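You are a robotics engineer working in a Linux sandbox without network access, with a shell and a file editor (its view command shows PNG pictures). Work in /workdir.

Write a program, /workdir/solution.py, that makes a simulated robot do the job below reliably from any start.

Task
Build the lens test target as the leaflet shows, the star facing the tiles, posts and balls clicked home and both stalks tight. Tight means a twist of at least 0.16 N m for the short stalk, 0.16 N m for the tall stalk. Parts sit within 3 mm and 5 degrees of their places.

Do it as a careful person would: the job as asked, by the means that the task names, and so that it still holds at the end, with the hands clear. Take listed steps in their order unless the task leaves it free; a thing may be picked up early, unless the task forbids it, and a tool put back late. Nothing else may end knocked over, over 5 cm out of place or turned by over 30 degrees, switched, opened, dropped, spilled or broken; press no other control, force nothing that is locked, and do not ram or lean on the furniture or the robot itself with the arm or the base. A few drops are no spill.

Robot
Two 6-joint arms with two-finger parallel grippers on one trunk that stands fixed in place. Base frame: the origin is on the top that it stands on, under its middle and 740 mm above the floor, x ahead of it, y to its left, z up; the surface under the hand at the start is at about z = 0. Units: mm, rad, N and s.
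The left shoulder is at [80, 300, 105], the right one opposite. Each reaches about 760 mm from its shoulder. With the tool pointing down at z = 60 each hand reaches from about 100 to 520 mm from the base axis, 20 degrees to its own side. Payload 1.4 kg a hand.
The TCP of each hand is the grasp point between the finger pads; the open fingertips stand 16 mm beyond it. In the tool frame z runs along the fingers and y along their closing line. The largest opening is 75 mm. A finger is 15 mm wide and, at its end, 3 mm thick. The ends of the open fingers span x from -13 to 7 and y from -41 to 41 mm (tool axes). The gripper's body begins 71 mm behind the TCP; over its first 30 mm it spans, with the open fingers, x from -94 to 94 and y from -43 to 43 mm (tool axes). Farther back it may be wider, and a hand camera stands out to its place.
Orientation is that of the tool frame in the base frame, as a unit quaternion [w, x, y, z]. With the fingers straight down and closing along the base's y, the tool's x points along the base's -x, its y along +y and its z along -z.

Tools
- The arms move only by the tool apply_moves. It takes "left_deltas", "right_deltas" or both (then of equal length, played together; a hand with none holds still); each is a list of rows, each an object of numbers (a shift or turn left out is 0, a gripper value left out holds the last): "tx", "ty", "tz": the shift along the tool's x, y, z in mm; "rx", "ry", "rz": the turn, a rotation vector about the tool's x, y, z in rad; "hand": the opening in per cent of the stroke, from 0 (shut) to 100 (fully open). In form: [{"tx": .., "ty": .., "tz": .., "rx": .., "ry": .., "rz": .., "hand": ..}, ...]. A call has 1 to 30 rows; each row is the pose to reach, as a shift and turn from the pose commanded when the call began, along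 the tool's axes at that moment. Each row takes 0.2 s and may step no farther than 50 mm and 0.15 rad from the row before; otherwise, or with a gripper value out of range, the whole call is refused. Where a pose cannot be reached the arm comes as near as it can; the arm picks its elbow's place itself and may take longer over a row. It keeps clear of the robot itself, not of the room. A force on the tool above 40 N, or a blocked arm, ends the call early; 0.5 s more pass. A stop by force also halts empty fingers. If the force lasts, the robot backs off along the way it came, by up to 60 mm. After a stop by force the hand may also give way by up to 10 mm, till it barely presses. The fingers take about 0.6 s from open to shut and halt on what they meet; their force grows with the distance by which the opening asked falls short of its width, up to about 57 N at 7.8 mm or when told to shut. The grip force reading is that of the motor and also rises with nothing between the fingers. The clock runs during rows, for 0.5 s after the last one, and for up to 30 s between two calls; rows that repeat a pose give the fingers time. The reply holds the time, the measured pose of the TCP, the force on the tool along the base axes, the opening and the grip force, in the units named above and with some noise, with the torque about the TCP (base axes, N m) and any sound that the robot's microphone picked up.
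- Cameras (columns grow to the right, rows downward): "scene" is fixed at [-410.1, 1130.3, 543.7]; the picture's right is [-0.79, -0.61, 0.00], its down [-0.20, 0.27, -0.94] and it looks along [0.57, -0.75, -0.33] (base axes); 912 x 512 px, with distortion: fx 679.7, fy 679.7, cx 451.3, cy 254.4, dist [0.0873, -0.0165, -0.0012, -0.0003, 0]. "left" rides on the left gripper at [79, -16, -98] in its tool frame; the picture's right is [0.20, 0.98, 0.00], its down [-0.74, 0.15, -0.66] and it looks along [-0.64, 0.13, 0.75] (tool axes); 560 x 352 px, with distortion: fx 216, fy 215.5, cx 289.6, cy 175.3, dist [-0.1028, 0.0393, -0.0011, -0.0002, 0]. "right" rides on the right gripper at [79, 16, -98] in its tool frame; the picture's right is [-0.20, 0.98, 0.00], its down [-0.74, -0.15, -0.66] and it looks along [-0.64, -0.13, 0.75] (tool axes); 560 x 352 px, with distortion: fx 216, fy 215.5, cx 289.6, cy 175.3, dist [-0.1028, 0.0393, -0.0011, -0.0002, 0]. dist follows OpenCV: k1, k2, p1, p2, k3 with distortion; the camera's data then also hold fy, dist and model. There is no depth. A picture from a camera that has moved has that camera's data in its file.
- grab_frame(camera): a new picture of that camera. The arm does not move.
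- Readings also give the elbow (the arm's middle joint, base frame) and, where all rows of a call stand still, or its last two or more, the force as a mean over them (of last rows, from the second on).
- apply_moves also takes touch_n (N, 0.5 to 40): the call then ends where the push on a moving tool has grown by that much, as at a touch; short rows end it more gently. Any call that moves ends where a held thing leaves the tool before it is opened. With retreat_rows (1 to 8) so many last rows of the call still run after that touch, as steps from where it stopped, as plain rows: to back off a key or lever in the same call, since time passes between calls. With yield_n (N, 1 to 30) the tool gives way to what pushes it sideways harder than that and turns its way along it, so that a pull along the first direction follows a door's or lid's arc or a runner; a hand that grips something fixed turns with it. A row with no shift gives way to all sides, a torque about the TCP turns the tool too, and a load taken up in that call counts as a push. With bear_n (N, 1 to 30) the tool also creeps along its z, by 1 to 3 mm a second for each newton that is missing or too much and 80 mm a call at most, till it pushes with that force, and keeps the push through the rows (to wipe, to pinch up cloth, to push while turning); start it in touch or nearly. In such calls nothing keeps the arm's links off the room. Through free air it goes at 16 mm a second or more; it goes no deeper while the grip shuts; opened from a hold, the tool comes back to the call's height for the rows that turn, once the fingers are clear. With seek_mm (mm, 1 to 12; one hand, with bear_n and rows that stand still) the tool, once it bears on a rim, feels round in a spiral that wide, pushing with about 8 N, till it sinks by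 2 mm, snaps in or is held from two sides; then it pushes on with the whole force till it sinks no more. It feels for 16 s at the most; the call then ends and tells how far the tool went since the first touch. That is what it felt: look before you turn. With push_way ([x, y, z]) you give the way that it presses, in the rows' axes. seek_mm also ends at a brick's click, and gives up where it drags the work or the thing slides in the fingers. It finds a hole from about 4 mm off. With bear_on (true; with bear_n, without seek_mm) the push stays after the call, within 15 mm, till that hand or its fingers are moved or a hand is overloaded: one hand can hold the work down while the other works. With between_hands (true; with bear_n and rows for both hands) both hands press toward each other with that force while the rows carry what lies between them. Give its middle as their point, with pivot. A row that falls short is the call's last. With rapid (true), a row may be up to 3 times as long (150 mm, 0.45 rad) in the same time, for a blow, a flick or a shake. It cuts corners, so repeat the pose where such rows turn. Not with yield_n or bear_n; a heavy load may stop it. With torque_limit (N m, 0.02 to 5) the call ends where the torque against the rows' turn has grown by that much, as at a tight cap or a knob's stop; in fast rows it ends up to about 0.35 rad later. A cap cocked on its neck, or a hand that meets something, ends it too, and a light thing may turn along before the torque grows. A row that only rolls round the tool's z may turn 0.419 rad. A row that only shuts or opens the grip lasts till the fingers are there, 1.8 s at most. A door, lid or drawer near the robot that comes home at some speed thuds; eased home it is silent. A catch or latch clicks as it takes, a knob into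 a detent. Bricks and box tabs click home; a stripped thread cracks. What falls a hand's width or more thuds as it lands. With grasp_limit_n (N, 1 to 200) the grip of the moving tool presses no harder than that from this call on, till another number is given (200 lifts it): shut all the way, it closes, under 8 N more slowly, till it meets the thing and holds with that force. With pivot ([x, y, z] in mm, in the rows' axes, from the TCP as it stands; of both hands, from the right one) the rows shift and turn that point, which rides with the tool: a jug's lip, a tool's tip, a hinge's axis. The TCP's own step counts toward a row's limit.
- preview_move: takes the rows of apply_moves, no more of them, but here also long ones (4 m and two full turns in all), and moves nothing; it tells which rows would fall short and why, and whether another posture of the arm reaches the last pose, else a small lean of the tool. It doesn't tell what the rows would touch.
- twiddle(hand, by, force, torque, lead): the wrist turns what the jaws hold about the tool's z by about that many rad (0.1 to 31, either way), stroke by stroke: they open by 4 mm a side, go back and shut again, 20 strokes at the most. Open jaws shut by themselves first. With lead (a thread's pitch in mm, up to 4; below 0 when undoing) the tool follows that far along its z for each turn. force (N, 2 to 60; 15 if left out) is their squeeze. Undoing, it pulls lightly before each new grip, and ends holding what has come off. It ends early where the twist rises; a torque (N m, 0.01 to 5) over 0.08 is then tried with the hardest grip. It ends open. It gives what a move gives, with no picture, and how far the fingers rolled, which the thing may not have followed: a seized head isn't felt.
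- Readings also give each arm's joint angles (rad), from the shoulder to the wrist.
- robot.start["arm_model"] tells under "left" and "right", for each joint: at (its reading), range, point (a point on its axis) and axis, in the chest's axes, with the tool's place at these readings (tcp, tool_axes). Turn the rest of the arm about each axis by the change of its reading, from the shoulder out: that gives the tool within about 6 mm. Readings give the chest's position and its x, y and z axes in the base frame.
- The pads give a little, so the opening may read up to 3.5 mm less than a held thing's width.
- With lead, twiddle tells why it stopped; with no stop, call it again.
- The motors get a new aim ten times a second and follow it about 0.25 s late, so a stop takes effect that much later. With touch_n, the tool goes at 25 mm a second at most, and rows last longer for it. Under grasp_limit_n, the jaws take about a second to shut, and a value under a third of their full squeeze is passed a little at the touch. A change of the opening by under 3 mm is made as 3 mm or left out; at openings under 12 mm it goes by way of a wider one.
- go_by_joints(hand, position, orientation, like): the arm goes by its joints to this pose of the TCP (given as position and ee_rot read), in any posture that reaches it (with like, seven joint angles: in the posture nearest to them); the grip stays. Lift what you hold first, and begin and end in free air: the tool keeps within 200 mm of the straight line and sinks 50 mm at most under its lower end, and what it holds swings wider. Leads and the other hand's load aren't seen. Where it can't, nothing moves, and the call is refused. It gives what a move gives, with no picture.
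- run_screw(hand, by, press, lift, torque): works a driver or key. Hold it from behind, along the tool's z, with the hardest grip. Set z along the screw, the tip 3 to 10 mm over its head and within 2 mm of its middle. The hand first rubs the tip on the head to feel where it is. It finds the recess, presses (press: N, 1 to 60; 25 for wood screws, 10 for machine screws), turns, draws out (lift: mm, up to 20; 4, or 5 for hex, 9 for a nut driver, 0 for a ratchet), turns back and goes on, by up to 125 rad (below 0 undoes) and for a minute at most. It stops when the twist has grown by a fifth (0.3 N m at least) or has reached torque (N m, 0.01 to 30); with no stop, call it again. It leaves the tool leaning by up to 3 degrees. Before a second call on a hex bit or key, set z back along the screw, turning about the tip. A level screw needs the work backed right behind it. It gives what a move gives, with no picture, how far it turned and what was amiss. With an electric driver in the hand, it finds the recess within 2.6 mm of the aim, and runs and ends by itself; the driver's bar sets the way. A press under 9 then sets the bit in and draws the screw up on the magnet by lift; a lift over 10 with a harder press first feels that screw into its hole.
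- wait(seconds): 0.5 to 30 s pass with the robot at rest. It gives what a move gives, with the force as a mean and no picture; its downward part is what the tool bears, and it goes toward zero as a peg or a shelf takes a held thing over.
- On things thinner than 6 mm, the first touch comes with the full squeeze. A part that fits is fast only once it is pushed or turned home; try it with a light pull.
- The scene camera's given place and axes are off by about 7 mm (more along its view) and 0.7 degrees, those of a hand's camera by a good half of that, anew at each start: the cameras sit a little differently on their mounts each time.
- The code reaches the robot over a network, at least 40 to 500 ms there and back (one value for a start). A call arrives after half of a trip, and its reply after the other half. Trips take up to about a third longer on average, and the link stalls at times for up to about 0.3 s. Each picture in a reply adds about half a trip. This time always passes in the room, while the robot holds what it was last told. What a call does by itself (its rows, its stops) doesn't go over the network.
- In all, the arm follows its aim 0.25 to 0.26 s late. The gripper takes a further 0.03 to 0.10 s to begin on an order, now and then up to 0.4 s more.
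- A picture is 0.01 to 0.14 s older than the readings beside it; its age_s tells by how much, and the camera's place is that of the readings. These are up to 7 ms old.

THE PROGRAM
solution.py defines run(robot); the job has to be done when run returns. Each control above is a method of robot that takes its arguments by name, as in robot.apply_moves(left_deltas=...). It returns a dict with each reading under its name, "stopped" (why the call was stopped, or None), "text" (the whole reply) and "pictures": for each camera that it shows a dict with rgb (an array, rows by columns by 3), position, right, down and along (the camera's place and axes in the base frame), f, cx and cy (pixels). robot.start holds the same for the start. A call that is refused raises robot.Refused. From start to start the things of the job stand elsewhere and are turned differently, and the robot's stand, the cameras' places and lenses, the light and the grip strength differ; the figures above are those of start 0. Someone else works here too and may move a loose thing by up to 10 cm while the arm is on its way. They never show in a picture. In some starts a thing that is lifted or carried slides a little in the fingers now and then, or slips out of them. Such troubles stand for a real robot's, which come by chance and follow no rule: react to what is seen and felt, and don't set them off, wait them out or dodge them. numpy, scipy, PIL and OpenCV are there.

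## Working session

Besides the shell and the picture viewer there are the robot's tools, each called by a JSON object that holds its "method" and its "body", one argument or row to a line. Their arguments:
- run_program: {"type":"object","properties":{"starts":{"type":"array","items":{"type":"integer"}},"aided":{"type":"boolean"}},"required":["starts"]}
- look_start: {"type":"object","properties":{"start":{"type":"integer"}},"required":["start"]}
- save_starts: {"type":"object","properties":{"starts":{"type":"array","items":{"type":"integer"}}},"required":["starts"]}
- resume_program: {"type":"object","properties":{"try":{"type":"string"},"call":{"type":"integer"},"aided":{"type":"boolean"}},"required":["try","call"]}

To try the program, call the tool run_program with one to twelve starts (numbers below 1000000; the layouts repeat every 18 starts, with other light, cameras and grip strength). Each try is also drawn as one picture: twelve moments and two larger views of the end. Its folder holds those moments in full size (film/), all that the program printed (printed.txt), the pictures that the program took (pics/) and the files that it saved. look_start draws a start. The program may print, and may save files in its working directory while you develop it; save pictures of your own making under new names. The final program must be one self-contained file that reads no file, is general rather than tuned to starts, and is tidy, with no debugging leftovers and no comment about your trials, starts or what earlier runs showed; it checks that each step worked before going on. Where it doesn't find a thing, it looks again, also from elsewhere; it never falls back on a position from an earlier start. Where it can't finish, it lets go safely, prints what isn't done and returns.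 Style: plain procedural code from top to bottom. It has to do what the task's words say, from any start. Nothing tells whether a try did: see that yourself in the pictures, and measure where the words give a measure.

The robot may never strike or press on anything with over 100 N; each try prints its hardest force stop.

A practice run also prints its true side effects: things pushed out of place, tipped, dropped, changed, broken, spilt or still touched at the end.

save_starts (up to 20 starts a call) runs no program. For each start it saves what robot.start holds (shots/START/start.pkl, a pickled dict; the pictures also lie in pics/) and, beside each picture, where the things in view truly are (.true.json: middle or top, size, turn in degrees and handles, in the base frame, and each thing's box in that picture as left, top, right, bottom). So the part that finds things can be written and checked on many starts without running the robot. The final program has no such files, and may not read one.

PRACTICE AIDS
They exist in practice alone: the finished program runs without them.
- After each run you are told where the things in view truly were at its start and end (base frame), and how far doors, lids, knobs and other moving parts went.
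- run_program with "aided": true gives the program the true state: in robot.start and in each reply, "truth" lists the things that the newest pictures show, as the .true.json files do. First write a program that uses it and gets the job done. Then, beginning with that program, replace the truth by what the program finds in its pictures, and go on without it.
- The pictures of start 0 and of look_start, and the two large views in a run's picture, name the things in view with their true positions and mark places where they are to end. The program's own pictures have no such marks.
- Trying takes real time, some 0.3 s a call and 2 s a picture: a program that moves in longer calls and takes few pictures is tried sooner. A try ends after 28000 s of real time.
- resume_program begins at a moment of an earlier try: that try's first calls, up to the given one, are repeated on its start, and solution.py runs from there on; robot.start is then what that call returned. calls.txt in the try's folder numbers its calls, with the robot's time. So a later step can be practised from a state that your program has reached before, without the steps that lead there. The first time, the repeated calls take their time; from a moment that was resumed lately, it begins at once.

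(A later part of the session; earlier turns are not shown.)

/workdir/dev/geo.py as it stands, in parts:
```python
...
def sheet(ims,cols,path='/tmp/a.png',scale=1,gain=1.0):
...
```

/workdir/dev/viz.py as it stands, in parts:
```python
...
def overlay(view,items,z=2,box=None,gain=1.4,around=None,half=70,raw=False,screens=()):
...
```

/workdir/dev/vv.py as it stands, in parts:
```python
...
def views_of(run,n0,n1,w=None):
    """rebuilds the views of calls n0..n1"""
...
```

{"method": "run_program", "body": {
  "starts": [84,85,86,87,88,89]
}}

```text
start 84: the program ran to its end; ended at 2724 s after 1366 calls; force stops 2, the hardest at 40 N; side effects: none; picture: runs/046_start84/film.png
truly, at the start (base frame, mm): target base middle [380.0, 30.0, 24.0], turned -90.0 degrees; white tile middle [483.0, 391.0, 17.0], turned 176.0 degrees; grey tile middle [285.0, 307.0, 17.0], turned -24.0 degrees; black tile middle [426.0, 442.0, 17.0], turned -124.0 degrees; teal tile middle [440.0, 293.0, 17.0], turned 110.0 degrees; purple tile middle [471.0, 240.0, 17.0], turned -116.0 degrees; yellow tile middle [219.0, 268.0, 17.0], turned -85.0 degrees; red tile middle [425.0, 370.0, 17.0], turned -111.0 degrees; green tile middle [189.0, 167.0, 15.0], turned 120.0 degrees; blue tile middle [357.0, 426.0, 17.0], turned -171.0 degrees; star chart middle [482.0, -240.0, 59.0], turned -90.0 degrees; orange rail middle [196.0, -23.0, 14.0], turned 79.0 degrees; focus ramp middle [381.0, -392.0, 42.0], turned -152.0 degrees; grooved post middle [420.0, -170.0, 74.0], turned -90.0 degrees; grooved post middle [420.0, -235.0, 74.0], turned -90.0 degrees; short stalk middle [331.0, -293.0, 18.0], turned -74.0 degrees
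truly, at the end (base frame, mm): target base middle [380.0, 30.0, 24.0], turned -90.0 degrees; white tile middle [399.0, 76.0, 30.0], turned -180.0 degrees; grey tile middle [398.0, 30.0, 30.0], turned -90.0 degrees; black tile middle [398.0, -15.0, 30.0], turned 180.0 degrees; teal tile middle [353.0, 76.0, 30.0], turned 90.0 degrees; purple tile middle [352.0, 31.0, 30.0], turned -90.0 degrees; yellow tile middle [352.0, -16.0, 30.0], turned 0.0 degrees; red tile middle [306.0, 76.0, 30.0], turned 90.0 degrees; green tile middle [307.0, 31.0, 30.0], turned 0.0 degrees; blue tile middle [307.0, -16.0, 30.0], turned -90.0 degrees; star chart middle [460.0, 29.0, 93.0], turned -90.0 degrees; orange rail middle [460.0, 30.0, 152.0], turned 90.0 degrees; focus ramp middle [345.0, -84.0, 55.0], turned -90.0 degrees; grooved post middle [460.0, 115.0, 94.0], turned -90.0 degrees; grooved post middle [460.0, -55.0, 94.0], turned 91.0 degrees; short stalk middle [312.0, 143.0, 55.0], turned -15.0 degrees
DROP white tile
While working on the white tile: the white tile slipped out of the fingers.
DROP right post
While working on the right post: the right post slipped out of the fingers.
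While working on the right post: the right post is not where it was.
While working on the right post: the right post is not where it was.
DROP rail
While working on the rail: the rail slipped out of the fingers.
DROP ramp
While working on the ramp: the ramp slipped out of the fingers.
While working on the short stalk: the short stalk is not where it was.
DROP short stalk
While working on the short stalk: the short stalk slipped out of the fingers.
The short stalk took a twist of 0.39 N m.
While working on the tall stalk: the tall stalk is not where it was.
The tall stalk took a twist of 0.57 N m.
DROP mirror ball
While working on the mirror ball: the mirror ball slipped out of the fingers.
While working on the grey ball: the grey ball slipped out of the fingers.
While working on the grey ball: no grip reaches the grey ball.
While working on the grey ball: no grip reaches the grey ball.
While working on the grey ball: the grey ball lies a little aside.
The lens test target is built.

start 85: the program ran to its end; ended at 3340 s after 1458 calls; force stops 0; side effects: none; picture: runs/046_start85/film.png
truly, at the start (base frame, mm): target base middle [373.0, 16.0, 24.0], turned -90.0 degrees; white tile middle [460.0, 386.0, 17.0], turned 23.0 degrees; grey tile middle [224.0, 314.0, 17.0], turned 49.0 degrees; black tile middle [357.0, 403.0, 17.0], turned -135.0 degrees; teal tile middle [235.0, 225.0, 17.0], turned -58.0 degrees; purple tile middle [388.0, 215.0, 17.0], turned 171.0 degrees; yellow tile middle [245.0, 403.0, 17.0], turned -62.0 degrees; red tile middle [438.0, 447.0, 13.0], turned 0.0 degrees; green tile middle [472.0, 282.0, 17.0], turned 20.0 degrees; blue tile middle [493.0, 328.0, 17.0], turned 6.0 degrees; star chart middle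 [476.0, -254.0, 59.0], turned -90.0 degrees; orange rail middle [187.0, -23.0, 14.0], turned -72.0 degrees; focus ramp middle [343.0, -345.0, 42.0], turned 32.0 degrees; grooved post middle [413.0, -184.0, 74.0], turned -90.0 degrees; grooved post middle [414.0, -249.0, 74.0], turned -90.0 degrees; short stalk middle [314.0, -193.0, 18.0], turned -57.0 degrees
truly, at the end (base frame, mm): target base middle [373.0, 16.0, 24.0], turned -90.0 degrees; white tile middle [391.0, 63.0, 30.0], turned 0.0 degrees; grey tile middle [391.0, 16.0, 30.0], turned 1.0 degrees; black tile middle [391.0, -30.0, 30.0], turned -179.0 degrees; teal tile middle [344.0, 62.0, 30.0], turned -180.0 degrees; purple tile middle [345.0, 16.0, 30.0], turned -180.0 degrees; yellow tile middle [345.0, -30.0, 30.0], turned 0.0 degrees; red tile middle [298.0, 62.0, 30.0], turned -180.0 degrees; green tile middle [299.0, 16.0, 30.0], turned -90.0 degrees; blue tile middle [299.0, -30.0, 30.0], turned 90.0 degrees; star chart middle [474.0, -254.0, 59.0], turned -90.0 degrees; orange rail middle [186.0, -23.0, 14.0], turned -73.0 degrees; focus ramp middle [343.0, -345.0, 42.0], turned 32.0 degrees; grooved post middle [435.0, -119.0, 63.0], turned -118.0 degrees; grooved post middle [453.0, -69.0, 94.0], turned -89.0 degrees; mirror ball middle [225.0, -241.0, 25.0], turned 29.0 degrees
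DROP grey tile
While working on the grey tile: the grey tile slipped out of the fingers.
DROP left post
While working on the left post: the left post slipped out of the fingers.
While working on the left post: the fingers did not get the left post.
While working on the left post: the fingers did not get the left post.
While working on the left post: no grip reaches the left post.
While working on the left post: the fingers did not get the left post.
While working on the left post: the left post is not where it was.
While working on the left post: the fingers did not get the left post.
While working on the left post: the left post is not where it was.
While working on the left post: the fingers did not get the left post.
While working on the left post: the fingers did not get the left post.
While working on the left post: the left post is not where it was.
While working on the left post: no grip reaches the left post.
While working on the left post: no grip reaches the left post.
While working on the left post: no grip reaches the left post.
Stopped: the left post could not be put in.
Not done: left post, star chart, rail, ramp, short stalk, tall stalk, mirror ball, grey ball.

start 86: the program ran to its end; ended at 1950 s after 1050 calls; force stops 0; side effects: none; picture: runs/046_start86/film.png
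truly, at the start (base frame, mm): target base middle [380.0, 30.0, 24.0], turned -90.0 degrees; white tile middle [527.0, 349.0, 14.0], turned -166.0 degrees; grey tile middle [287.0, 307.0, 17.0], turned -137.0 degrees; black tile middle [359.0, 233.0, 17.0], turned -103.0 degrees; teal tile middle [199.0, 199.0, 17.0], turned 32.0 degrees; purple tile middle [425.0, 222.0, 17.0], turned 171.0 degrees; yellow tile middle [190.0, 424.0, 16.0], turned -44.0 degrees; red tile middle [475.0, 306.0, 17.0], turned 103.0 degrees; green tile middle [395.0, 283.0, 17.0], turned -165.0 degrees; blue tile middle [399.0, 464.0, 13.0], turned -171.0 degrees; star chart middle [482.0, -240.0, 59.0], turned -90.0 degrees; focus ramp middle [342.0, -369.0, 42.0], turned 67.0 degrees; grooved post middle [420.0, -170.0, 74.0], turned -90.0 degrees; grooved post middle [420.0, -235.0, 74.0], turned -90.0 degrees; short stalk middle [345.0, -170.0, 35.0], turned -90.0 degrees; mirror ball middle [208.0, -204.0, 25.0], turned -83.0 degrees
truly, at the end (base frame, mm): target base middle [380.0, 30.0, 24.0], turned -90.0 degrees; white tile middle [398.0, 76.0, 30.0], turned 89.0 degrees; grey tile middle [399.0, 30.0, 30.0], turned -180.0 degrees; black tile middle [398.0, -15.0, 30.0], turned -90.0 degrees; teal tile middle [353.0, 76.0, 30.0], turned -91.0 degrees; purple tile middle [352.0, 30.0, 30.0], turned -180.0 degrees; yellow tile middle [352.0, -16.0, 30.0], turned -180.0 degrees; red tile middle [307.0, 76.0, 30.0], turned -91.0 degrees; green tile middle [306.0, 30.0, 30.0], turned 90.0 degrees; blue tile middle [307.0, -16.0, 30.0], turned 90.0 degrees; star chart middle [460.0, 29.0, 93.0], turned -90.0 degrees; orange rail middle [461.0, 29.0, 152.0], turned -90.0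 degrees; focus ramp middle [345.0, -84.0, 55.0], turned -90.0 degrees; grooved post middle [460.0, 115.0, 94.0], turned -89.0 degrees; grooved post middle [460.0, -55.0, 94.0], turned -90.0 degrees; short stalk middle [312.0, 143.0, 55.0], turned -59.0 degrees
DROP purple tile
While working on the purple tile: the purple tile slipped out of the fingers.
DROP left post
While working on the left post: the left post slipped out of the fingers.
While working on the left post: the left post is not where it was.
DROP rail
While working on the rail: the rail slipped out of the fingers.
DROP ramp
While working on the ramp: the ramp slipped out of the fingers.
The short stalk took a twist of 0.40 N m.
DROP tall stalk
While working on the tall stalk: the tall stalk slipped out of the fingers.
The tall stalk took a twist of 0.32 N m.
DROP mirror ball
While working on the mirror ball: the mirror ball slipped out of the fingers.
The lens test target is built.

start 87: the program ran to its end; ended at 3041 s after 1267 calls; force stops 0; side effects: none; picture: runs/046_start87/film.png
truly, at the start (base frame, mm): target base middle [380.0, 80.0, 24.0], turned -90.0 degrees; white tile middle [461.0, 505.0, 15.0], turned -39.0 degrees; grey tile middle [241.0, 461.0, 17.0], turned 171.0 degrees; black tile middle [374.0, 265.0, 17.0], turned 31.0 degrees; teal tile middle [410.0, 343.0, 17.0], turned 53.0 degrees; purple tile middle [445.0, 268.0, 17.0], turned -112.0 degrees; red tile middle [282.0, 266.0, 17.0], turned 145.0 degrees; green tile middle [512.0, 330.0, 17.0], turned -49.0 degrees; blue tile middle [481.0, 428.0, 17.0], turned 118.0 degrees; star chart middle [482.0, -190.0, 59.0], turned -90.0 degrees; orange rail middle [162.0, 57.0, 6.0], turned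 83.0 degrees; focus ramp middle [314.0, -349.0, 42.0], turned -20.0 degrees; grooved post middle [420.0, -120.0, 74.0], turned -90.0 degrees; grooved post middle [420.0, -185.0, 74.0], turned -90.0 degrees; short stalk middle [345.0, -120.0, 35.0], turned -90.0 degrees; mirror ball middle [85.0, -77.0, 17.0], turned -115.0 degrees
truly, at the end (base frame, mm): target base middle [380.0, 80.0, 24.0], turned -90.0 degrees; white tile middle [398.0, 126.0, 30.0], turned 180.0 degrees; grey tile middle [398.0, 80.0, 30.0], turned 90.0 degrees; black tile middle [398.0, 34.0, 30.0], turned 0.0 degrees; teal tile middle [352.0, 126.0, 30.0], turned 0.0 degrees; purple tile middle [352.0, 80.0, 30.0], turned 90.0 degrees; yellow tile middle [352.0, 34.0, 30.0], turned -90.0 degrees; red tile middle [306.0, 126.0, 30.0], turned 0.0 degrees; green tile middle [306.0, 80.0, 30.0], turned -90.0 degrees; blue tile middle [306.0, 34.0, 30.0], turned 0.0 degrees; star chart middle [483.0, -190.0, 59.0], turned -90.0 degrees; orange rail middle [162.0, 57.0, 6.0], turned 83.0 degrees; focus ramp middle [314.0, -349.0, 42.0], turned -20.0 degrees; grooved post middle [420.0, -120.0, 74.0], turned -89.0 degrees; grooved post middle [465.0, -137.0, 16.0], turned -180.0 degrees; short stalk middle [345.0, -120.0, 35.0], turned -90.0 degrees
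While working on the black tile: the black tile is not where it was.
DROP purple tile
While working on the purple tile: the purple tile slipped out of the fingers.
DROP right post
While working on the right post: the right post slipped out of the fingers.
While working on the right post: the right post is not where it was.
While working on the right post: no grip reaches the right post.
While working on the right post: the right post is not where it was.
While working on the right post: the fingers did not get the right post.
While working on the right post: the right post lies a little aside.
While working on the right post: the fingers did not get the right post.
While working on the right post: the right post lies a little aside.
While working on the right post: no grip reaches the right post.
While working on the right post: the right post is not where it was.
While working on the right post: the fingers did not get the right post.
While working on the right post: no grip reaches the right post.
While working on the right post: no grip reaches the right post.
While working on the right post: the fingers did not get the right post.
Stopped: the right post could not be put in.
Not done: right post, left post, star chart, rail, ramp, short stalk, tall stalk, mirror ball, grey ball.

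start 88: the program ran to its end; ended at 1732 s after 933 calls; force stops 0; side effects: none; picture: runs/046_start88/film.png
truly, at the start (base frame, mm): target base middle [380.0, -70.0, 24.0], turned -90.0 degrees; white tile middle [470.0, 156.0, 17.0], turned -89.0 degrees; grey tile middle [125.0, 182.0, 9.0], turned 172.0 degrees; black tile middle [397.0, 345.0, 17.0], turned 143.0 degrees; teal tile middle [307.0, 149.0, 17.0], turned -153.0 degrees; purple tile middle [377.0, 146.0, 17.0], turned 56.0 degrees; yellow tile middle [257.0, 251.0, 17.0], turned -24.0 degrees; green tile middle [526.0, 180.0, 14.0], turned -65.0 degrees; blue tile middle [496.0, 309.0, 17.0], turned -109.0 degrees; star chart middle [482.0, -340.0, 59.0], turned -90.0 degrees; orange rail middle [250.0, -79.0, 14.0], turned 86.0 degrees; focus ramp middle [336.0, -322.0, 42.0], turned -70.0 degrees; grooved post middle [420.0, -270.0, 74.0], turned -90.0 degrees; grooved post middle [420.0, -335.0, 74.0], turned -90.0 degrees; short stalk middle [413.0, -527.0, 10.0], turned 143.0 degrees; mirror ball middle [226.0, -211.0, 25.0], turned -5.0 degrees
truly, at the end (base frame, mm): target base middle [380.0, -70.0, 24.0], turned -90.0 degrees; white tile middle [398.0, -23.0, 30.0], turned -90.0 degrees; grey tile middle [398.0, -70.0, 30.0], turned 90.0 degrees; black tile middle [398.0, -115.0, 30.0], turned 90.0 degrees; teal tile middle [352.0, -24.0, 30.0], turned 180.0 degrees; purple tile middle [352.0, -70.0, 30.0], turned 0.0 degrees; yellow tile middle [352.0, -116.0, 30.0], turned -90.0 degrees; star chart middle [460.0, -70.0, 93.0], turned -90.0 degrees; orange rail middle [460.0, -70.0, 152.0], turned 90.0 degrees; focus ramp middle [345.0,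 -183.0, 55.0], turned -90.0 degrees; grooved post middle [460.0, 15.0, 94.0], turned -89.0 degrees; grooved post middle [460.0, -155.0, 94.0], turned -89.0 degrees; short stalk middle [312.0, 43.0, 55.0], turned -154.0 degrees; mirror ball middle [312.0, 43.0, 96.0], turned 90.0 degrees; tall stalk middle [385.0, 43.0, 73.0], turned -89.0 degrees; grey ball middle [385.0, 43.0, 131.0], turned -106.0 degrees
DROP black tile
While working on the black tile: the black tile slipped out of the fingers.
DROP right post
While working on the right post: the right post slipped out of the fingers.
DROP ramp
While working on the ramp: the ramp slipped out of the fingers.
DROP ramp
While working on the ramp: the ramp slipped out of the fingers.
DROP short stalk
While working on the short stalk: the short stalk slipped out of the fingers.
The short stalk took a twist of 0.41 N m.
The tall stalk took a twist of 0.34 N m.
DROP grey ball
While working on the grey ball: the grey ball slipped out of the fingers.
The lens test target is built.

start 89: the program ran to its end; ended at 2898 s after 1275 calls; force stops 0; side effects: none; picture: runs/046_start89/film.png
truly, at the start (base frame, mm): target base middle [380.0, 80.0, 24.0], turned -90.0 degrees; white tile middle [494.0, 344.0, 17.0], turned 63.0 degrees; black tile middle [408.0, 375.0, 17.0], turned -140.0 degrees; teal tile middle [303.0, 266.0, 17.0], turned -169.0 degrees; purple tile middle [406.0, 280.0, 17.0], turned 10.0 degrees; yellow tile middle [306.0, 463.0, 17.0], turned -83.0 degrees; red tile middle [485.0, 436.0, 17.0], turned -166.0 degrees; green tile middle [456.0, 487.0, 17.0], turned -44.0 degrees; blue tile middle [401.0, 472.0, 17.0], turned -85.0 degrees; star chart middle [482.0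, -190.0, 59.0], turned -90.0 degrees; orange rail middle [171.0, 145.0, 12.0], turned -129.0 degrees; focus ramp middle [341.0, -362.0, 40.0], turned 37.0 degrees; grooved post middle [420.0, -120.0, 74.0], turned -90.0 degrees; grooved post middle [420.0, -185.0, 74.0], turned -90.0 degrees; short stalk middle [323.0, -272.0, 18.0], turned -47.0 degrees; mirror ball middle [249.0, -272.0, 25.0], turned 40.0 degrees
truly, at the end (base frame, mm): target base middle [380.0, 80.0, 24.0], turned -90.0 degrees; white tile middle [398.0, 126.0, 30.0], turned 0.0 degrees; grey tile middle [398.0, 80.0, 30.0], turned 0.0 degrees; black tile middle [398.0, 34.0, 30.0], turned -180.0 degrees; teal tile middle [353.0, 126.0, 30.0], turned 90.0 degrees; purple tile middle [352.0, 80.0, 30.0], turned -90.0 degrees; yellow tile middle [353.0, 35.0, 30.0], turned 180.0 degrees; red tile middle [306.0, 126.0, 30.0], turned 90.0 degrees; green tile middle [306.0, 80.0, 30.0], turned -180.0 degrees; blue tile middle [307.0, 34.0, 30.0], turned -180.0 degrees; star chart middle [460.0, 79.0, 93.0], turned -90.0 degrees; orange rail middle [461.0, 80.0, 152.0], turned -90.0 degrees; focus ramp middle [346.0, -34.0, 55.0], turned -90.0 degrees; grooved post middle [460.0, 165.0, 94.0], turned -90.0 degrees; grooved post middle [460.0, -5.0, 94.0], turned -89.0 degrees; short stalk middle [312.0, 193.0, 55.0], turned -147.0 degrees
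DROP grey tile
While working on the grey tile: the grey tile slipped out of the fingers.
While working on the white tile: the white tile is not where it was.
While working on the blue tile: the blue tile is not where it was.
DROP left post
While working on the left post: the left post slipped out of the fingers.
While working on the left post: no grip reaches the left post.
While working on the left post: the fingers did not get the left post.
DROP rail
While working on the rail: the rail slipped out of the fingers.
While working on the ramp: the ramp lies a little aside.
DROP ramp
While working on the ramp: the ramp slipped out of the fingers.
While working on the ramp: the ramp lies a little aside.
DROP short stalk
While working on the short stalk: the short stalk slipped out of the fingers.
The short stalk took a twist of 0.47 N m.
The tall stalk took a twist of 0.38 N m.
DROP grey ball
While working on the grey ball: the grey ball slipped out of the fingers.
The lens test target is built.
```

```bash
cd /workdir/dev; grep -n "DROP\|FIND\|TROUBLE\|PLAN\|spot \|found.*post\|plate" ../runs/046_start85/trace.txt | awk '/DROP left post/{f=1} f' | cut -c1-170 | head -70; cat tr.sh
```

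```text
298:347 DROP left post [439.4 -140.6 220.6]
299:348 TROUBLE left post the left post slipped out of the fingers
301:357 found left post 0.08 [394.9 -158.0 25.4] False
302:357 plate left post 0.11 0.25 [460.2 -53.5 50.9]
303:357 FIND left post last 4 0.00 False
304:366 found left post 0.08 [426.4 -151.3 9.3] False
305:366 FIND left post hint 4 0.00 False
306:411 found left post 0.18 [518.8 232.0 8.5] True
307:411 FIND left post table 19 0.18 [518.8 232.0 10.4]
308:422 found left post 0.15 [528.7 237.1 16.2] True
309:422 FIND left post hint 4 0.18 [518.8 232.0 10.4]
310:432 found left post 0.15 [479.0 -20.7 28.9] True
311:432 plate left post 0.10 0.32 [309.6 -117.1 35.2]
312:432 FIND left post plate 4 0.18 [518.8 232.0 10.4]
313:432 PLAN left post left 33.37 direct [-20.5 3.6 101.6] [0.9 0.0 0.4]
314:434 spot left post 0.13 0.43 [-0.2 -2.9 2.5 0.0 0.1 -2.0] <v81>
319:440 TROUBLE left post the fingers did not get the left post
321:448 found left post 0.17 [648.9 229.7 15.3] True
322:448 FIND left post last 4 0.17 [648.9 229.7 20.2]
323:458 found left post 0.18 [531.8 226.9 5.7] True
324:458 FIND left post hint 4 0.18 [531.8 226.9 8.9]
325:498 found left post 0.21 [534.2 225.9 0.3] True
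326:498 FIND left post table 18 0.21 [534.2 225.9 9.6]
327:510 found left post 0.15 [635.4 234.9 15.4] True
328:510 FIND left post hint 4 0.21 [534.2 225.9 9.6]
329:519 found left post 0.00 [342.3 199.9 17.4] False
330:519 plate left post 0.19 0.44 [471.4 -164.5 41.8]
331:519 FIND left post plate 4 0.21 [534.2 225.9 9.6]
332:519 PLAN left post left 36.44 direct [-14.1 11.9 102.8] [0.9 -0.1 0.3]
333:521 spot left post 0.18 0.49 [2.4 1.7 1.7 -0.2 -1.0 -5.0] <v82>
338:527 TROUBLE left post the fingers did not get the left post
340:535 found left post 0.18 [650.2 229.5 11.7] True
341:535 FIND left post last 4 0.18 [650.2 229.5 18.5]
342:546 found left post 0.16 [535.8 224.2 -1.5] True
343:546 FIND left post hint 4 0.18 [650.2 229.5 18.5]
344:586 found left post 0.23 [653.5 242.5 18.2] True
345:586 FIND left post table 18 0.23 [653.5 242.5 23.3]
346:598 found left post 0.16 [648.1 229.5 10.0] True
347:598 FIND left post hint 4 0.23 [653.5 242.5 23.3]
348:607 found left post 0.00 0.00 False
349:607 plate left post 0.10 0.37 [400.8 -122.0 36.4]
350:607 FIND left post plate 4 0.23 [653.5 242.5 23.3]
351:607 TROUBLE left post no grip reaches the left post
353:617 found left post 0.19 [534.2 227.1 0.9] True
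354:617 FIND left post last 4 0.19 [534.2 227.1 8.6]
355:627 found left post 0.14 [530.4 230.2 11.5] True
356:627 FIND left post hint 4 0.19 [534.2 227.1 8.6]
357:671 found left post 0.26 [659.6 220.0 -2.5] True
358:671 FIND left post table 19 0.26 [659.6 220.0 11.1]
359:681 found left post 0.13 [533.3 228.1 3.4] True
360:681 FIND left post hint 4 0.26 [659.6 220.0 11.1]
361:690 found left post 0.00 0.00 False
362:690 plate left post 0.08 0.29 [270.0 -122.5 25.5]
363:690 FIND left post plate 4 0.26 [659.6 220.0 11.1]
364:690 PLAN left post left 17.34 spot [-18.4 -4.7 107.0] [0.6 0.1 -0.8]
365:692 spot left post 0.16 0.37 [-2.9 5.9 -1.1 -0.5 -0.2 1.6] <v83>
372:700 TROUBLE left post the fingers did not get the left post
374:710 found left post 0.00 0.00 False
375:710 FIND left post last 4 0.00 False
376:753 found left post 0.17 [425.5 -147.9 5.5] True
377:753 FIND left post table 19 0.17 [427.1 -148.8 8.0]
378:763 found left post 0.07 [425.1 -150.4 7.5] False
379:763 FIND left post hint 4 0.17 [427.1 -148.8 8.0]
380:773 found left post 0.00 0.00 False
381:773 plate left post 0.10 0.40 [393.1 -115.1 39.6]
382:773 FIND left post plate 4 0.17 [427.1 -148.8 8.0]
383:773 PLAN left post right 1.18 direct [3.1 0.0 90.6] [-0.9 -0.0 -0.5]
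384:776 spot left post 0.07 0.23 [1.4 -2.0 0.0 1.0 0.2 4.7] <v84>
385:776 TROUBLE left post the left post is not where it was
387:785 found left post 0.08 [426.6 -150.7 6.3] False
#!/bin/bash
# usage: tr.sh run [from] [to]
sed -e 's/\(left\|right\) joints allow a turn about the tool.s z of: \[[^]]*\]|\?//g' -e "s/, 'push_way': \[[^]]*\]//" -e 's/apply_moves //' -e 's/the force on the tool changed by as much as was asked.*/TOUCH/' -e 's/-0\.0/0/g;s/ 0\.0/ 0/g' /workdir/runs/$1*/trace.txt | grep -v '^[0-9]* found' | awk -v a=${2:-0} -v b=${3:-99999} '$1>=a && $1<=b' | cut -c1-${W:-200}
```

```bash
cd /workdir/dev; grep -n "DROP\|FIND\|TROUBLE\|PLAN\|spot \|found.*post\|plate" ../runs/046_start87/trace.txt | awk '/DROP right post/{f=1} f' | cut -c1-170 | head -90
```

```text
274:326 DROP right post [479.3 -159.0 233.7]
275:327 TROUBLE right post the right post slipped out of the fingers
277:336 found right post 0.17 [445.1 -68.3 31.5] True
278:336 FIND right post last 4 0.17 [445.1 -68.3 28.0]
279:345 found right post 0.12 [446.5 -56.5 15.2] True
280:345 FIND right post hint 4 0.17 [445.1 -68.3 28.0]
281:386 found right post 0.14 [446.7 -200.7 20.6] True
282:386 FIND right post table 17 0.17 [445.1 -68.3 28.0]
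283:395 found right post 0.17 [476.6 -83.6 19.5] True
284:395 FIND right post hint 4 0.17 [445.1 -68.3 28.0]
285:405 found right post 0.00 0.00 False
286:405 plate right post 0.12 0.32 [442.9 -101.0 30.6]
287:405 FIND right post plate 4 0.17 [445.1 -68.3 28.0]
288:405 PLAN right post right 18.04 spot [-20.1 15.6 103.3] [0.8 -0.3 -0.5]
289:409 spot right post 0.05 0.18 [3.0 3.3 2.6 -0.0 0.6 0.8] <v68>
290:409 TROUBLE right post the right post is not where it was
292:418 found right post 0.18 [459.8 -101.5 8.5] True
293:418 FIND right post last 4 0.18 [459.8 -101.5 18.1]
294:426 found right post 0.11 [452.6 -103.3 25.0] True
295:426 FIND right post hint 4 0.18 [459.8 -101.5 18.1]
296:471 found right post 0.19 [474.6 -105.7 13.0] True
297:471 FIND right post table 19 0.19 [474.6 -105.7 19.7]
298:482 found right post 0.09 [439.0 -100.9 24.9] True
299:482 FIND right post hint 4 0.19 [474.6 -105.7 19.7]
300:493 found right post 0.11 [492.6 6.4 26.4] True
301:493 plate right post 0.12 0.32 [439.6 -75.7 34.6]
302:493 FIND right post plate 4 0.19 [474.6 -105.7 19.7]
303:493 TROUBLE right post no grip reaches the right post
305:504 found right post 0.19 [448.5 -172.0 13.2] True
306:504 FIND right post last 4 0.19 [448.5 -172.0 36.0]
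307:512 found right post 0.17 [457.0 -87.1 13.5] True
308:512 FIND right post hint 4 0.19 [448.5 -172.0 36.0]
309:554 found right post 0.18 [452.5 -108.3 20.6] True
310:554 FIND right post table 18 0.19 [448.5 -172.0 36.0]
311:563 found right post 0.14 [435.6 -73.0 20.8] True
312:563 FIND right post hint 4 0.19 [448.5 -172.0 36.0]
313:575 found right post 0.03 [255.9 195.8 19.1] False
314:575 plate right post 0.13 0.33 [411.8 -98.1 38.8]
315:575 FIND right post plate 4 0.19 [448.5 -172.0 36.0]
316:575 PLAN right post left 6.87 spot [-4.0 1.2 92.5] [0.8 0.0 -0.6]
317:577 spot right post 0.07 0.34 [-2.5 1.9 0.9 -1.1 -0.1 -0.3] <v69>
318:577 TROUBLE right post the right post is not where it was
320:588 found right post 0.19 [451.9 -109.7 16.9] True
321:588 FIND right post last 4 0.19 [451.9 -109.7 17.5]
322:598 found right post 0.14 [439.8 -49.2 12.3] True
323:598 FIND right post hint 4 0.19 [451.9 -109.7 17.5]
324:639 found right post 0.22 [476.2 -92.6 11.6] True
325:639 FIND right post table 18 0.22 [476.2 -92.6 16.3]
326:648 found right post 0.09 [469.0 -234.8 11.8] False
327:648 FIND right post hint 4 0.22 [476.2 -92.6 16.3]
328:659 found right post 0.03 [265.4 125.3 13.6] False
329:659 plate right post 0.10 0.30 [462.9 12.5 34.9]
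330:659 FIND right post plate 4 0.22 [476.2 -92.6 16.3]
331:659 PLAN right post right 15.12 spot [-24.3 5.4 100.9] [1.0 -0.1 0.0]
332:663 spot right post 0.19 0.88 [-7.2 0.3 0.0 0.0 0.0 6.3] <v70>
336:668 TROUBLE right post the fingers did not get the right post
339:679 found right post 0.11 [438.8 -167.8 22.7] True
340:679 FIND right post last 4 0.11 [438.8 -167.8 43.2]
341:688 found right post 0.18 [437.0 -70.7 22.4] True
342:688 FIND right post hint 4 0.18 [437.0 -70.7 23.1]
343:731 found right post 0.17 [447.3 -199.2 14.4] True
344:731 FIND right post table 18 0.18 [437.0 -70.7 23.1]
345:741 found right post 0.17 [449.7 -178.2 11.3] True
346:741 FIND right post hint 4 0.18 [437.0 -70.7 23.1]
347:751 found right post 0.03 [264.6 228.3 16.6] False
348:751 plate right post 0.13 0.31 [458.1 19.9 34.3]
349:751 FIND right post plate 4 0.18 [437.0 -70.7 23.1]
350:751 PLAN right post right 10.43 spot [-7.2 14.6 105.6] [0.0 -1.0 -0.3]
351:754 spot right post 0.11 0.44 [1.3 0.8 -0.2 0.2 1.8 -0.1] <v71>
352:754 TROUBLE right post the right post lies a little aside
354:754 PLAN right post right 9.75 spot [13.2 5.5 107.1] [-0.9 -0.0 -0.5]
355:756 spot right post 0.17 0.63 [-1.4 -0.4 -0.5 -0.1 1.3 0.2] <v72>
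360:761 TROUBLE right post the fingers did not get the right post
363:772 found right post 0.14 [430.8 -176.5 15.8] True
364:772 FIND right post last 4 0.14 [430.8 -176.5 38.5]
365:780 found right post 0.15 [446.8 -209.4 15.8] True
366:780 FIND right post hint 4 0.15 [446.8 -209.4 16.7]
367:825 found right post 0.18 [450.1 -104.2 20.3] True
368:825 FIND right post table 19 0.18 [450.1 -104.2 17.7]
369:836 found right post 0.13 [454.8 -79.3 12.2] True
370:836 FIND right post hint 4 0.18 [450.1 -104.2 17.7]
371:846 found right post 0.13 [508.7 85.8 16.5] True
372:846 plate right post 0.11 0.34 [449.3 -9.8 41.4]
373:846 FIND right post plate 4 0.18 [450.1 -104.2 17.7]
374:846 PLAN right post right 12.09 spot [-18.5 -8.0 106.4] [0.8 0.2 -0.6]
375:849 spot right post 0.18 0.41 [-3.3 0.2 3.1 1.6 -0.7 1.8] <v73>
376:849 TROUBLE right post the right post lies a little aside
378:849 TROUBLE right post no grip reaches the right post
380:859 found right post 0.20 [434.2 -166.4 13.0] True
381:859 FIND right post last 4 0.20 [434.2 -166.4 38.7]
```

```bash
cd /workdir/dev; cat > p1.py <<'E'
from vv import *
rows=[]
for run,a,b,pt in(('046_start85',349,357,(435,-125,50)),('046_start87',328,336,(465,-137,16))):
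    w,V=views_of(run,a,b)
    for v in V: rows.append(overlay(v,[],z=3,around=pt,half=66))
sheet(rows,4)
E
python3 p1.py; cat ../src/40_vision.py
```

```text
# ---------------------------------------------------------------- fitting shapes to pictures

def make_view(picture):
    axes = np.array([picture["right"], picture["down"], picture["along"]]).T
    return Record(rgb=np.asarray(picture["rgb"], np.uint8), at=pose(picture["position"], Rotation.from_matrix(axes).as_matrix()),
                  lens=np.array([picture["f"], picture.get("fy", picture["f"]), picture["cx"], picture["cy"]], float),
                  bend=np.asarray(picture.get("dist", np.zeros(5)), float), screens=[])


def pixels(view, flat):
    """Pixels of points on the camera's plane at distance 1."""
    k1, k2, p1, p2, k3 = view.bend
    x, y = flat[..., 0], flat[..., 1]
    square = x * x + y * y
    gain = 1 + square * (k1 + square * (k2 + square * k3)) + 2 * (p1 * y + p2 * x)
    return np.stack([x * gain + p2 * square, y * gain + p1 * square], -1) * view.lens[:2] + view.lens[2:]


def project(view, points, border=4):
    """Pixels of points, and which of them lie in the picture."""
    local = (points - view.at[:3, 3]) @ view.at[:3, :3]
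    flat = np.clip(local[..., :2] / np.maximum(local[..., 2:], 1), -2, 2)
    spots = pixels(view, flat)
    size = np.array(view.rgb.shape[1::-1])
    return spots, (local[..., 2] > 15) & ((spots > border) & (spots < size - 1 - border)).all(-1)


def read_at(image, spots):
    """An image's values at any array of pixels."""
    flat = spots.reshape(-1, 2).astype(np.float32)
    padded = np.resize(flat, (len(flat) // 1024 + 1, 1024, 2)) if len(flat) else np.zeros((1, 1, 2), np.float32)
    values = cv2.remap(image, padded, None, cv2.INTER_LINEAR, borderMode=cv2.BORDER_REPLICATE)
    return values.reshape((-1,) + image.shape[2:])[:len(flat)].reshape(spots.shape[:-1] + image.shape[2:]).astype(np.float32)


def unscreened(view, points, screens, grow=1.0):
    """Which points the camera sees past the screens (pairs of shape and pose)."""
    seen = np.ones(len(points), bool)
    for form, at in screens if len(points) else ():
        back = inverse(at)
        seen &= ~screened(form, carry(back, view.at[:3, 3]), carry(back, points), grow)
    return seen


def seen_edges(view, form, at, screens=()):
    """The edge points of a shape that a view should show, in the shape's frame."""
    eye = carry(inverse(at), view.at[:3, 3])
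    points, ways, shades, contour = outline(form, at, view.at[:3, 3], view.lens[0])
    keep = np.flatnonzero(project(view, carry(at, points))[1])
    if len(form.solids) > 1 and len(keep):
        keep = keep[~screened(form, eye, eye + (points[keep] - eye) * (3 if form.silhouette else 1), -0.25)]
    keep = keep[unscreened(view, carry(at, points[keep]), view.screens + list(screens))]
    return points[keep], ways[keep], shades[keep], contour[keep]


def find_edges(view, points, ways, shades, reach):
    """Searches across each expected edge. Gives the normal of the plane through the camera and the edge found,
    scaled so that it measures pixels, and a weight for how clear that edge is."""
    rot, focal = view.at[:3, :3], view.lens[0]
    local, ways = (points - view.at[:3, 3]) @ rot, ways @ rot
    flat = local[:, :2] / local[:, 2:]
    along = unit(ways[:, :2] - flat * ways[:, 2:])
    across = np.c_[-along[:, 1], along[:, 0]]
    offsets = np.arange(-reach - 1.5, reach + 1.51, 0.5)
    grid = across[:, None, None] * offsets[:, None, None] + along[:, None, None] * np.array([-1.2, 0, 1.2])[:, None]
    profile = read_at(view.rgb, pixels(view, flat[:, None, None] + grid / focal)).mean(2)
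    slope = (profile[:, 4:] + profile[:, 3:-1] - profile[:, 1:-3] - profile[:, :-4]) / 2
    strength = np.where(shades[:, None] != 0, np.maximum(slope.mean(2) * shades[:, None], 0), np.sqrt((slope ** 2).mean(2)))
    middle, offsets = strength[:, 1:-1], offsets[3:-3]
    merit = ((middle >= strength[:, :-2]) & (middle > strength[:, 2:])) * np.sqrt(middle) * np.exp(-(offsets / reach) ** 2 / 1.3)
    best, index = merit.argmax(1), np.arange(len(points))
    before, peak, after = (strength[index, best + k] for k in range(3))
    found = offsets[best] + np.clip(0.25 * (before - after) / np.minimum(before - 2 * peak + after, -1e-6), -0.5, 0.5)
    normals = np.c_[across, -(across * flat).sum(1) - found / focal] * focal / local[:, 2:]
    return normals @ rot.T, (merit.max(1) > 0) * np.clip((peak - 2.5) / 7, 0, 1)


def belief(shift, angle):
    """The information of a pose known to so many mm and degrees along the outer axes."""
    return np.diag(1 / np.r_[np.ones(3) * shift, np.ones(3) * angle * DEG] ** 2)


def carried_over(lever):
    """Turns a small step of a pose into the step at a point that lies a lever away."""
    return np.block([[np.eye(3), np.cross(lever, np.eye(3))], [np.zeros((3, 3)), np.eye(3)]])


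EDGE_NOISE = 0.7


def fit_shape(form, at, views, reaches, prior, anchor=None, screens=(), slack=0.01):
    """Moves a shape until its edges meet those in the views, searching by each of the reaches (pixels) in turn.

    The prior ties its middle to the anchor (its first pose, if none is given); slack is how far each camera may lie off.
    The result holds the pose, the information won, the number of edge points in view and the share that was met."""
    anchor = at if anchor is None else anchor
    offsets = np.zeros((len(views), 3))
    result = Record(at=at, info=np.zeros((6, 6)), count=0, support=0.0)
    for reach in reaches:
        looks = []
        for view, offset in zip(views, offsets):
            points, ways, shades, _ = seen_edges(view, form, shifted(at, offset), screens)
            if len(points) > 3:
                normals, weights = find_edges(view, carry(at, points) + offset, ways @ at[:3, :3].T, shades, reach)
                looks.append((points, normals, normals @ view.at[:3, 3], weights, offset))
        if not looks:
            return result
        if form.round_z:
            axis = np.r_[0, 0, 0, at[:3, 2]]
            anchor = pose(anchor[:3, 3], swing(at[:3, 2], anchor[:3, 2]) @ at[:3, :3])
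        for _ in range(3):
            lever = carried_over(at[:3, :3] @ form.centre)
            tie = lever.T @ prior @ lever + (1e8 * np.outer(axis, axis) if form.round_z else 0)
            pull = lever.T @ prior @ gap(anchor @ pose(form.centre), at @ pose(form.centre))
            info, met, updates = 0, [], []
            for points, normals, levels, weights, offset in looks:
                levers = points @ at[:3, :3].T
                misses = ((levers + at[:3, 3] + offset) * normals).sum(1) - levels
                slopes = np.c_[normals, np.cross(levers, normals)]
                trusted = slopes.T * weights / (1 + (2.5 * misses / reach) ** 2) ** 2 / EDGE_NOISE ** 2
                own, push = trusted @ slopes, -trusted @ misses
                give = np.linalg.inv(own[:3, :3] + np.eye(3) / slack ** 2)
                free = give @ (push[:3] - offset / slack ** 2)
                info, pull = info + own - own[:, :3] @ give @ own[:3], pull + push - own[:, :3] @ free
                met.extend(weights * np.exp(-(misses / 0.9) ** 2))
                updates.append((offset, free, give @ own[:3]))
            step = np.linalg.solve(info + tie, pull)
            at = nudge(at, step)
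            for offset, free, coupling in updates:
                offset += free - coupling @ step
        result = Record(at=at, info=info, count=len(met), support=np.mean(met))
    return result


def fits(form, starts, views, reaches, prior, anchor=None, screens=()):
    """The best supported of the fits from several first poses."""
    results = [fit_shape(form, at, views, reaches, prior, anchor, screens) for at in starts]
    return max(results, key=lambda result: result.support)
```

View /tmp/a.png

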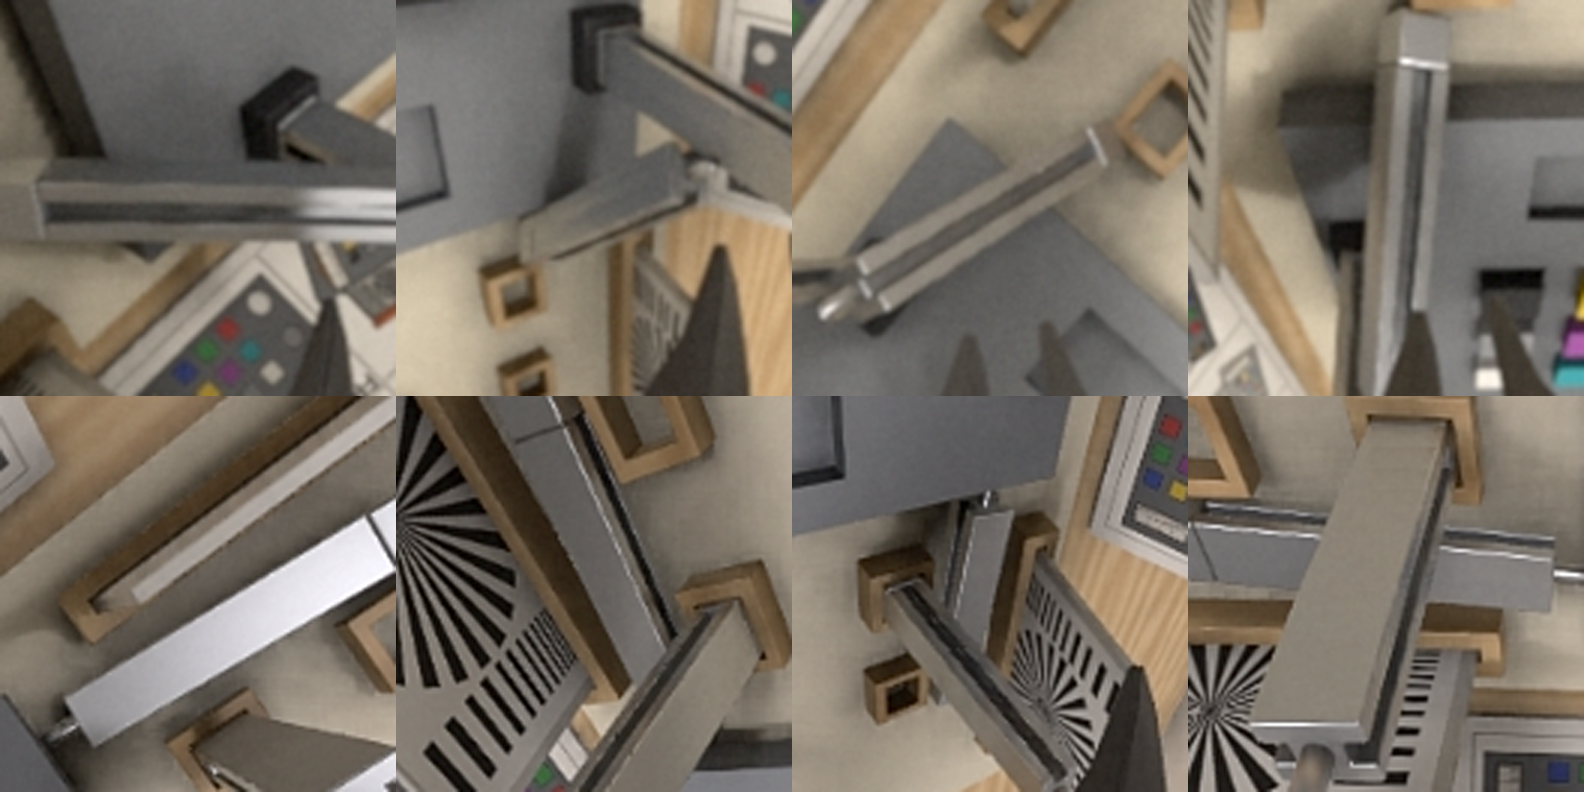

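```bash
cd /workdir/runs; for d in 03[4-9]* 04[0-6]*; do [ -f $d/printed.txt ] && awk -v d=$d '/^DROP/{skip=1;next} /slipped out/{if(!skip)print d": "$0; skip=0}' $d/printed.txt; done | sed 's/While working on the [a-z ]*: //' ; ls -d 03[4-9]* 04[0-6]* | wc -l; grep -c SLID 043*/trace.txt 045*/trace.txt 046*/trace.txt | tr '\n' ' '
```

```text
044_start102: the rail slipped out of the fingers.
044_start102: the rail slipped out of the fingers.
044_start105: the ramp slipped out of the fingers.
044_start99: the red tile slipped out of the fingers.
045_start105: the mirror ball slipped out of the fingers.
046_start84: the grey ball slipped out of the fingers.
78
043_start84/trace.txt:2 043_start85/trace.txt:2 043_start86/trace.txt:0 043_start87/trace.txt:4 043_start88/trace.txt:1 043_start89/trace.txt:1 043_start90/trace.txt:0 043_start91/trace.txt:7 043_start92/trace.txt:2 043_start93/trace.txt:1 043_start94/trace.txt:1 043_start95/trace.txt:1 045_start101/trace.txt:0 045_start102/trace.txt:0 045_start105/trace.txt:2 045_start99/trace.txt:1 046_start84/trace.txt:8 046_start85/trace.txt:0 046_start86/trace.txt:0 046_start87/trace.txt:1 046_start88/trace.txt:3 046_start89/trace.txt:1 
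```

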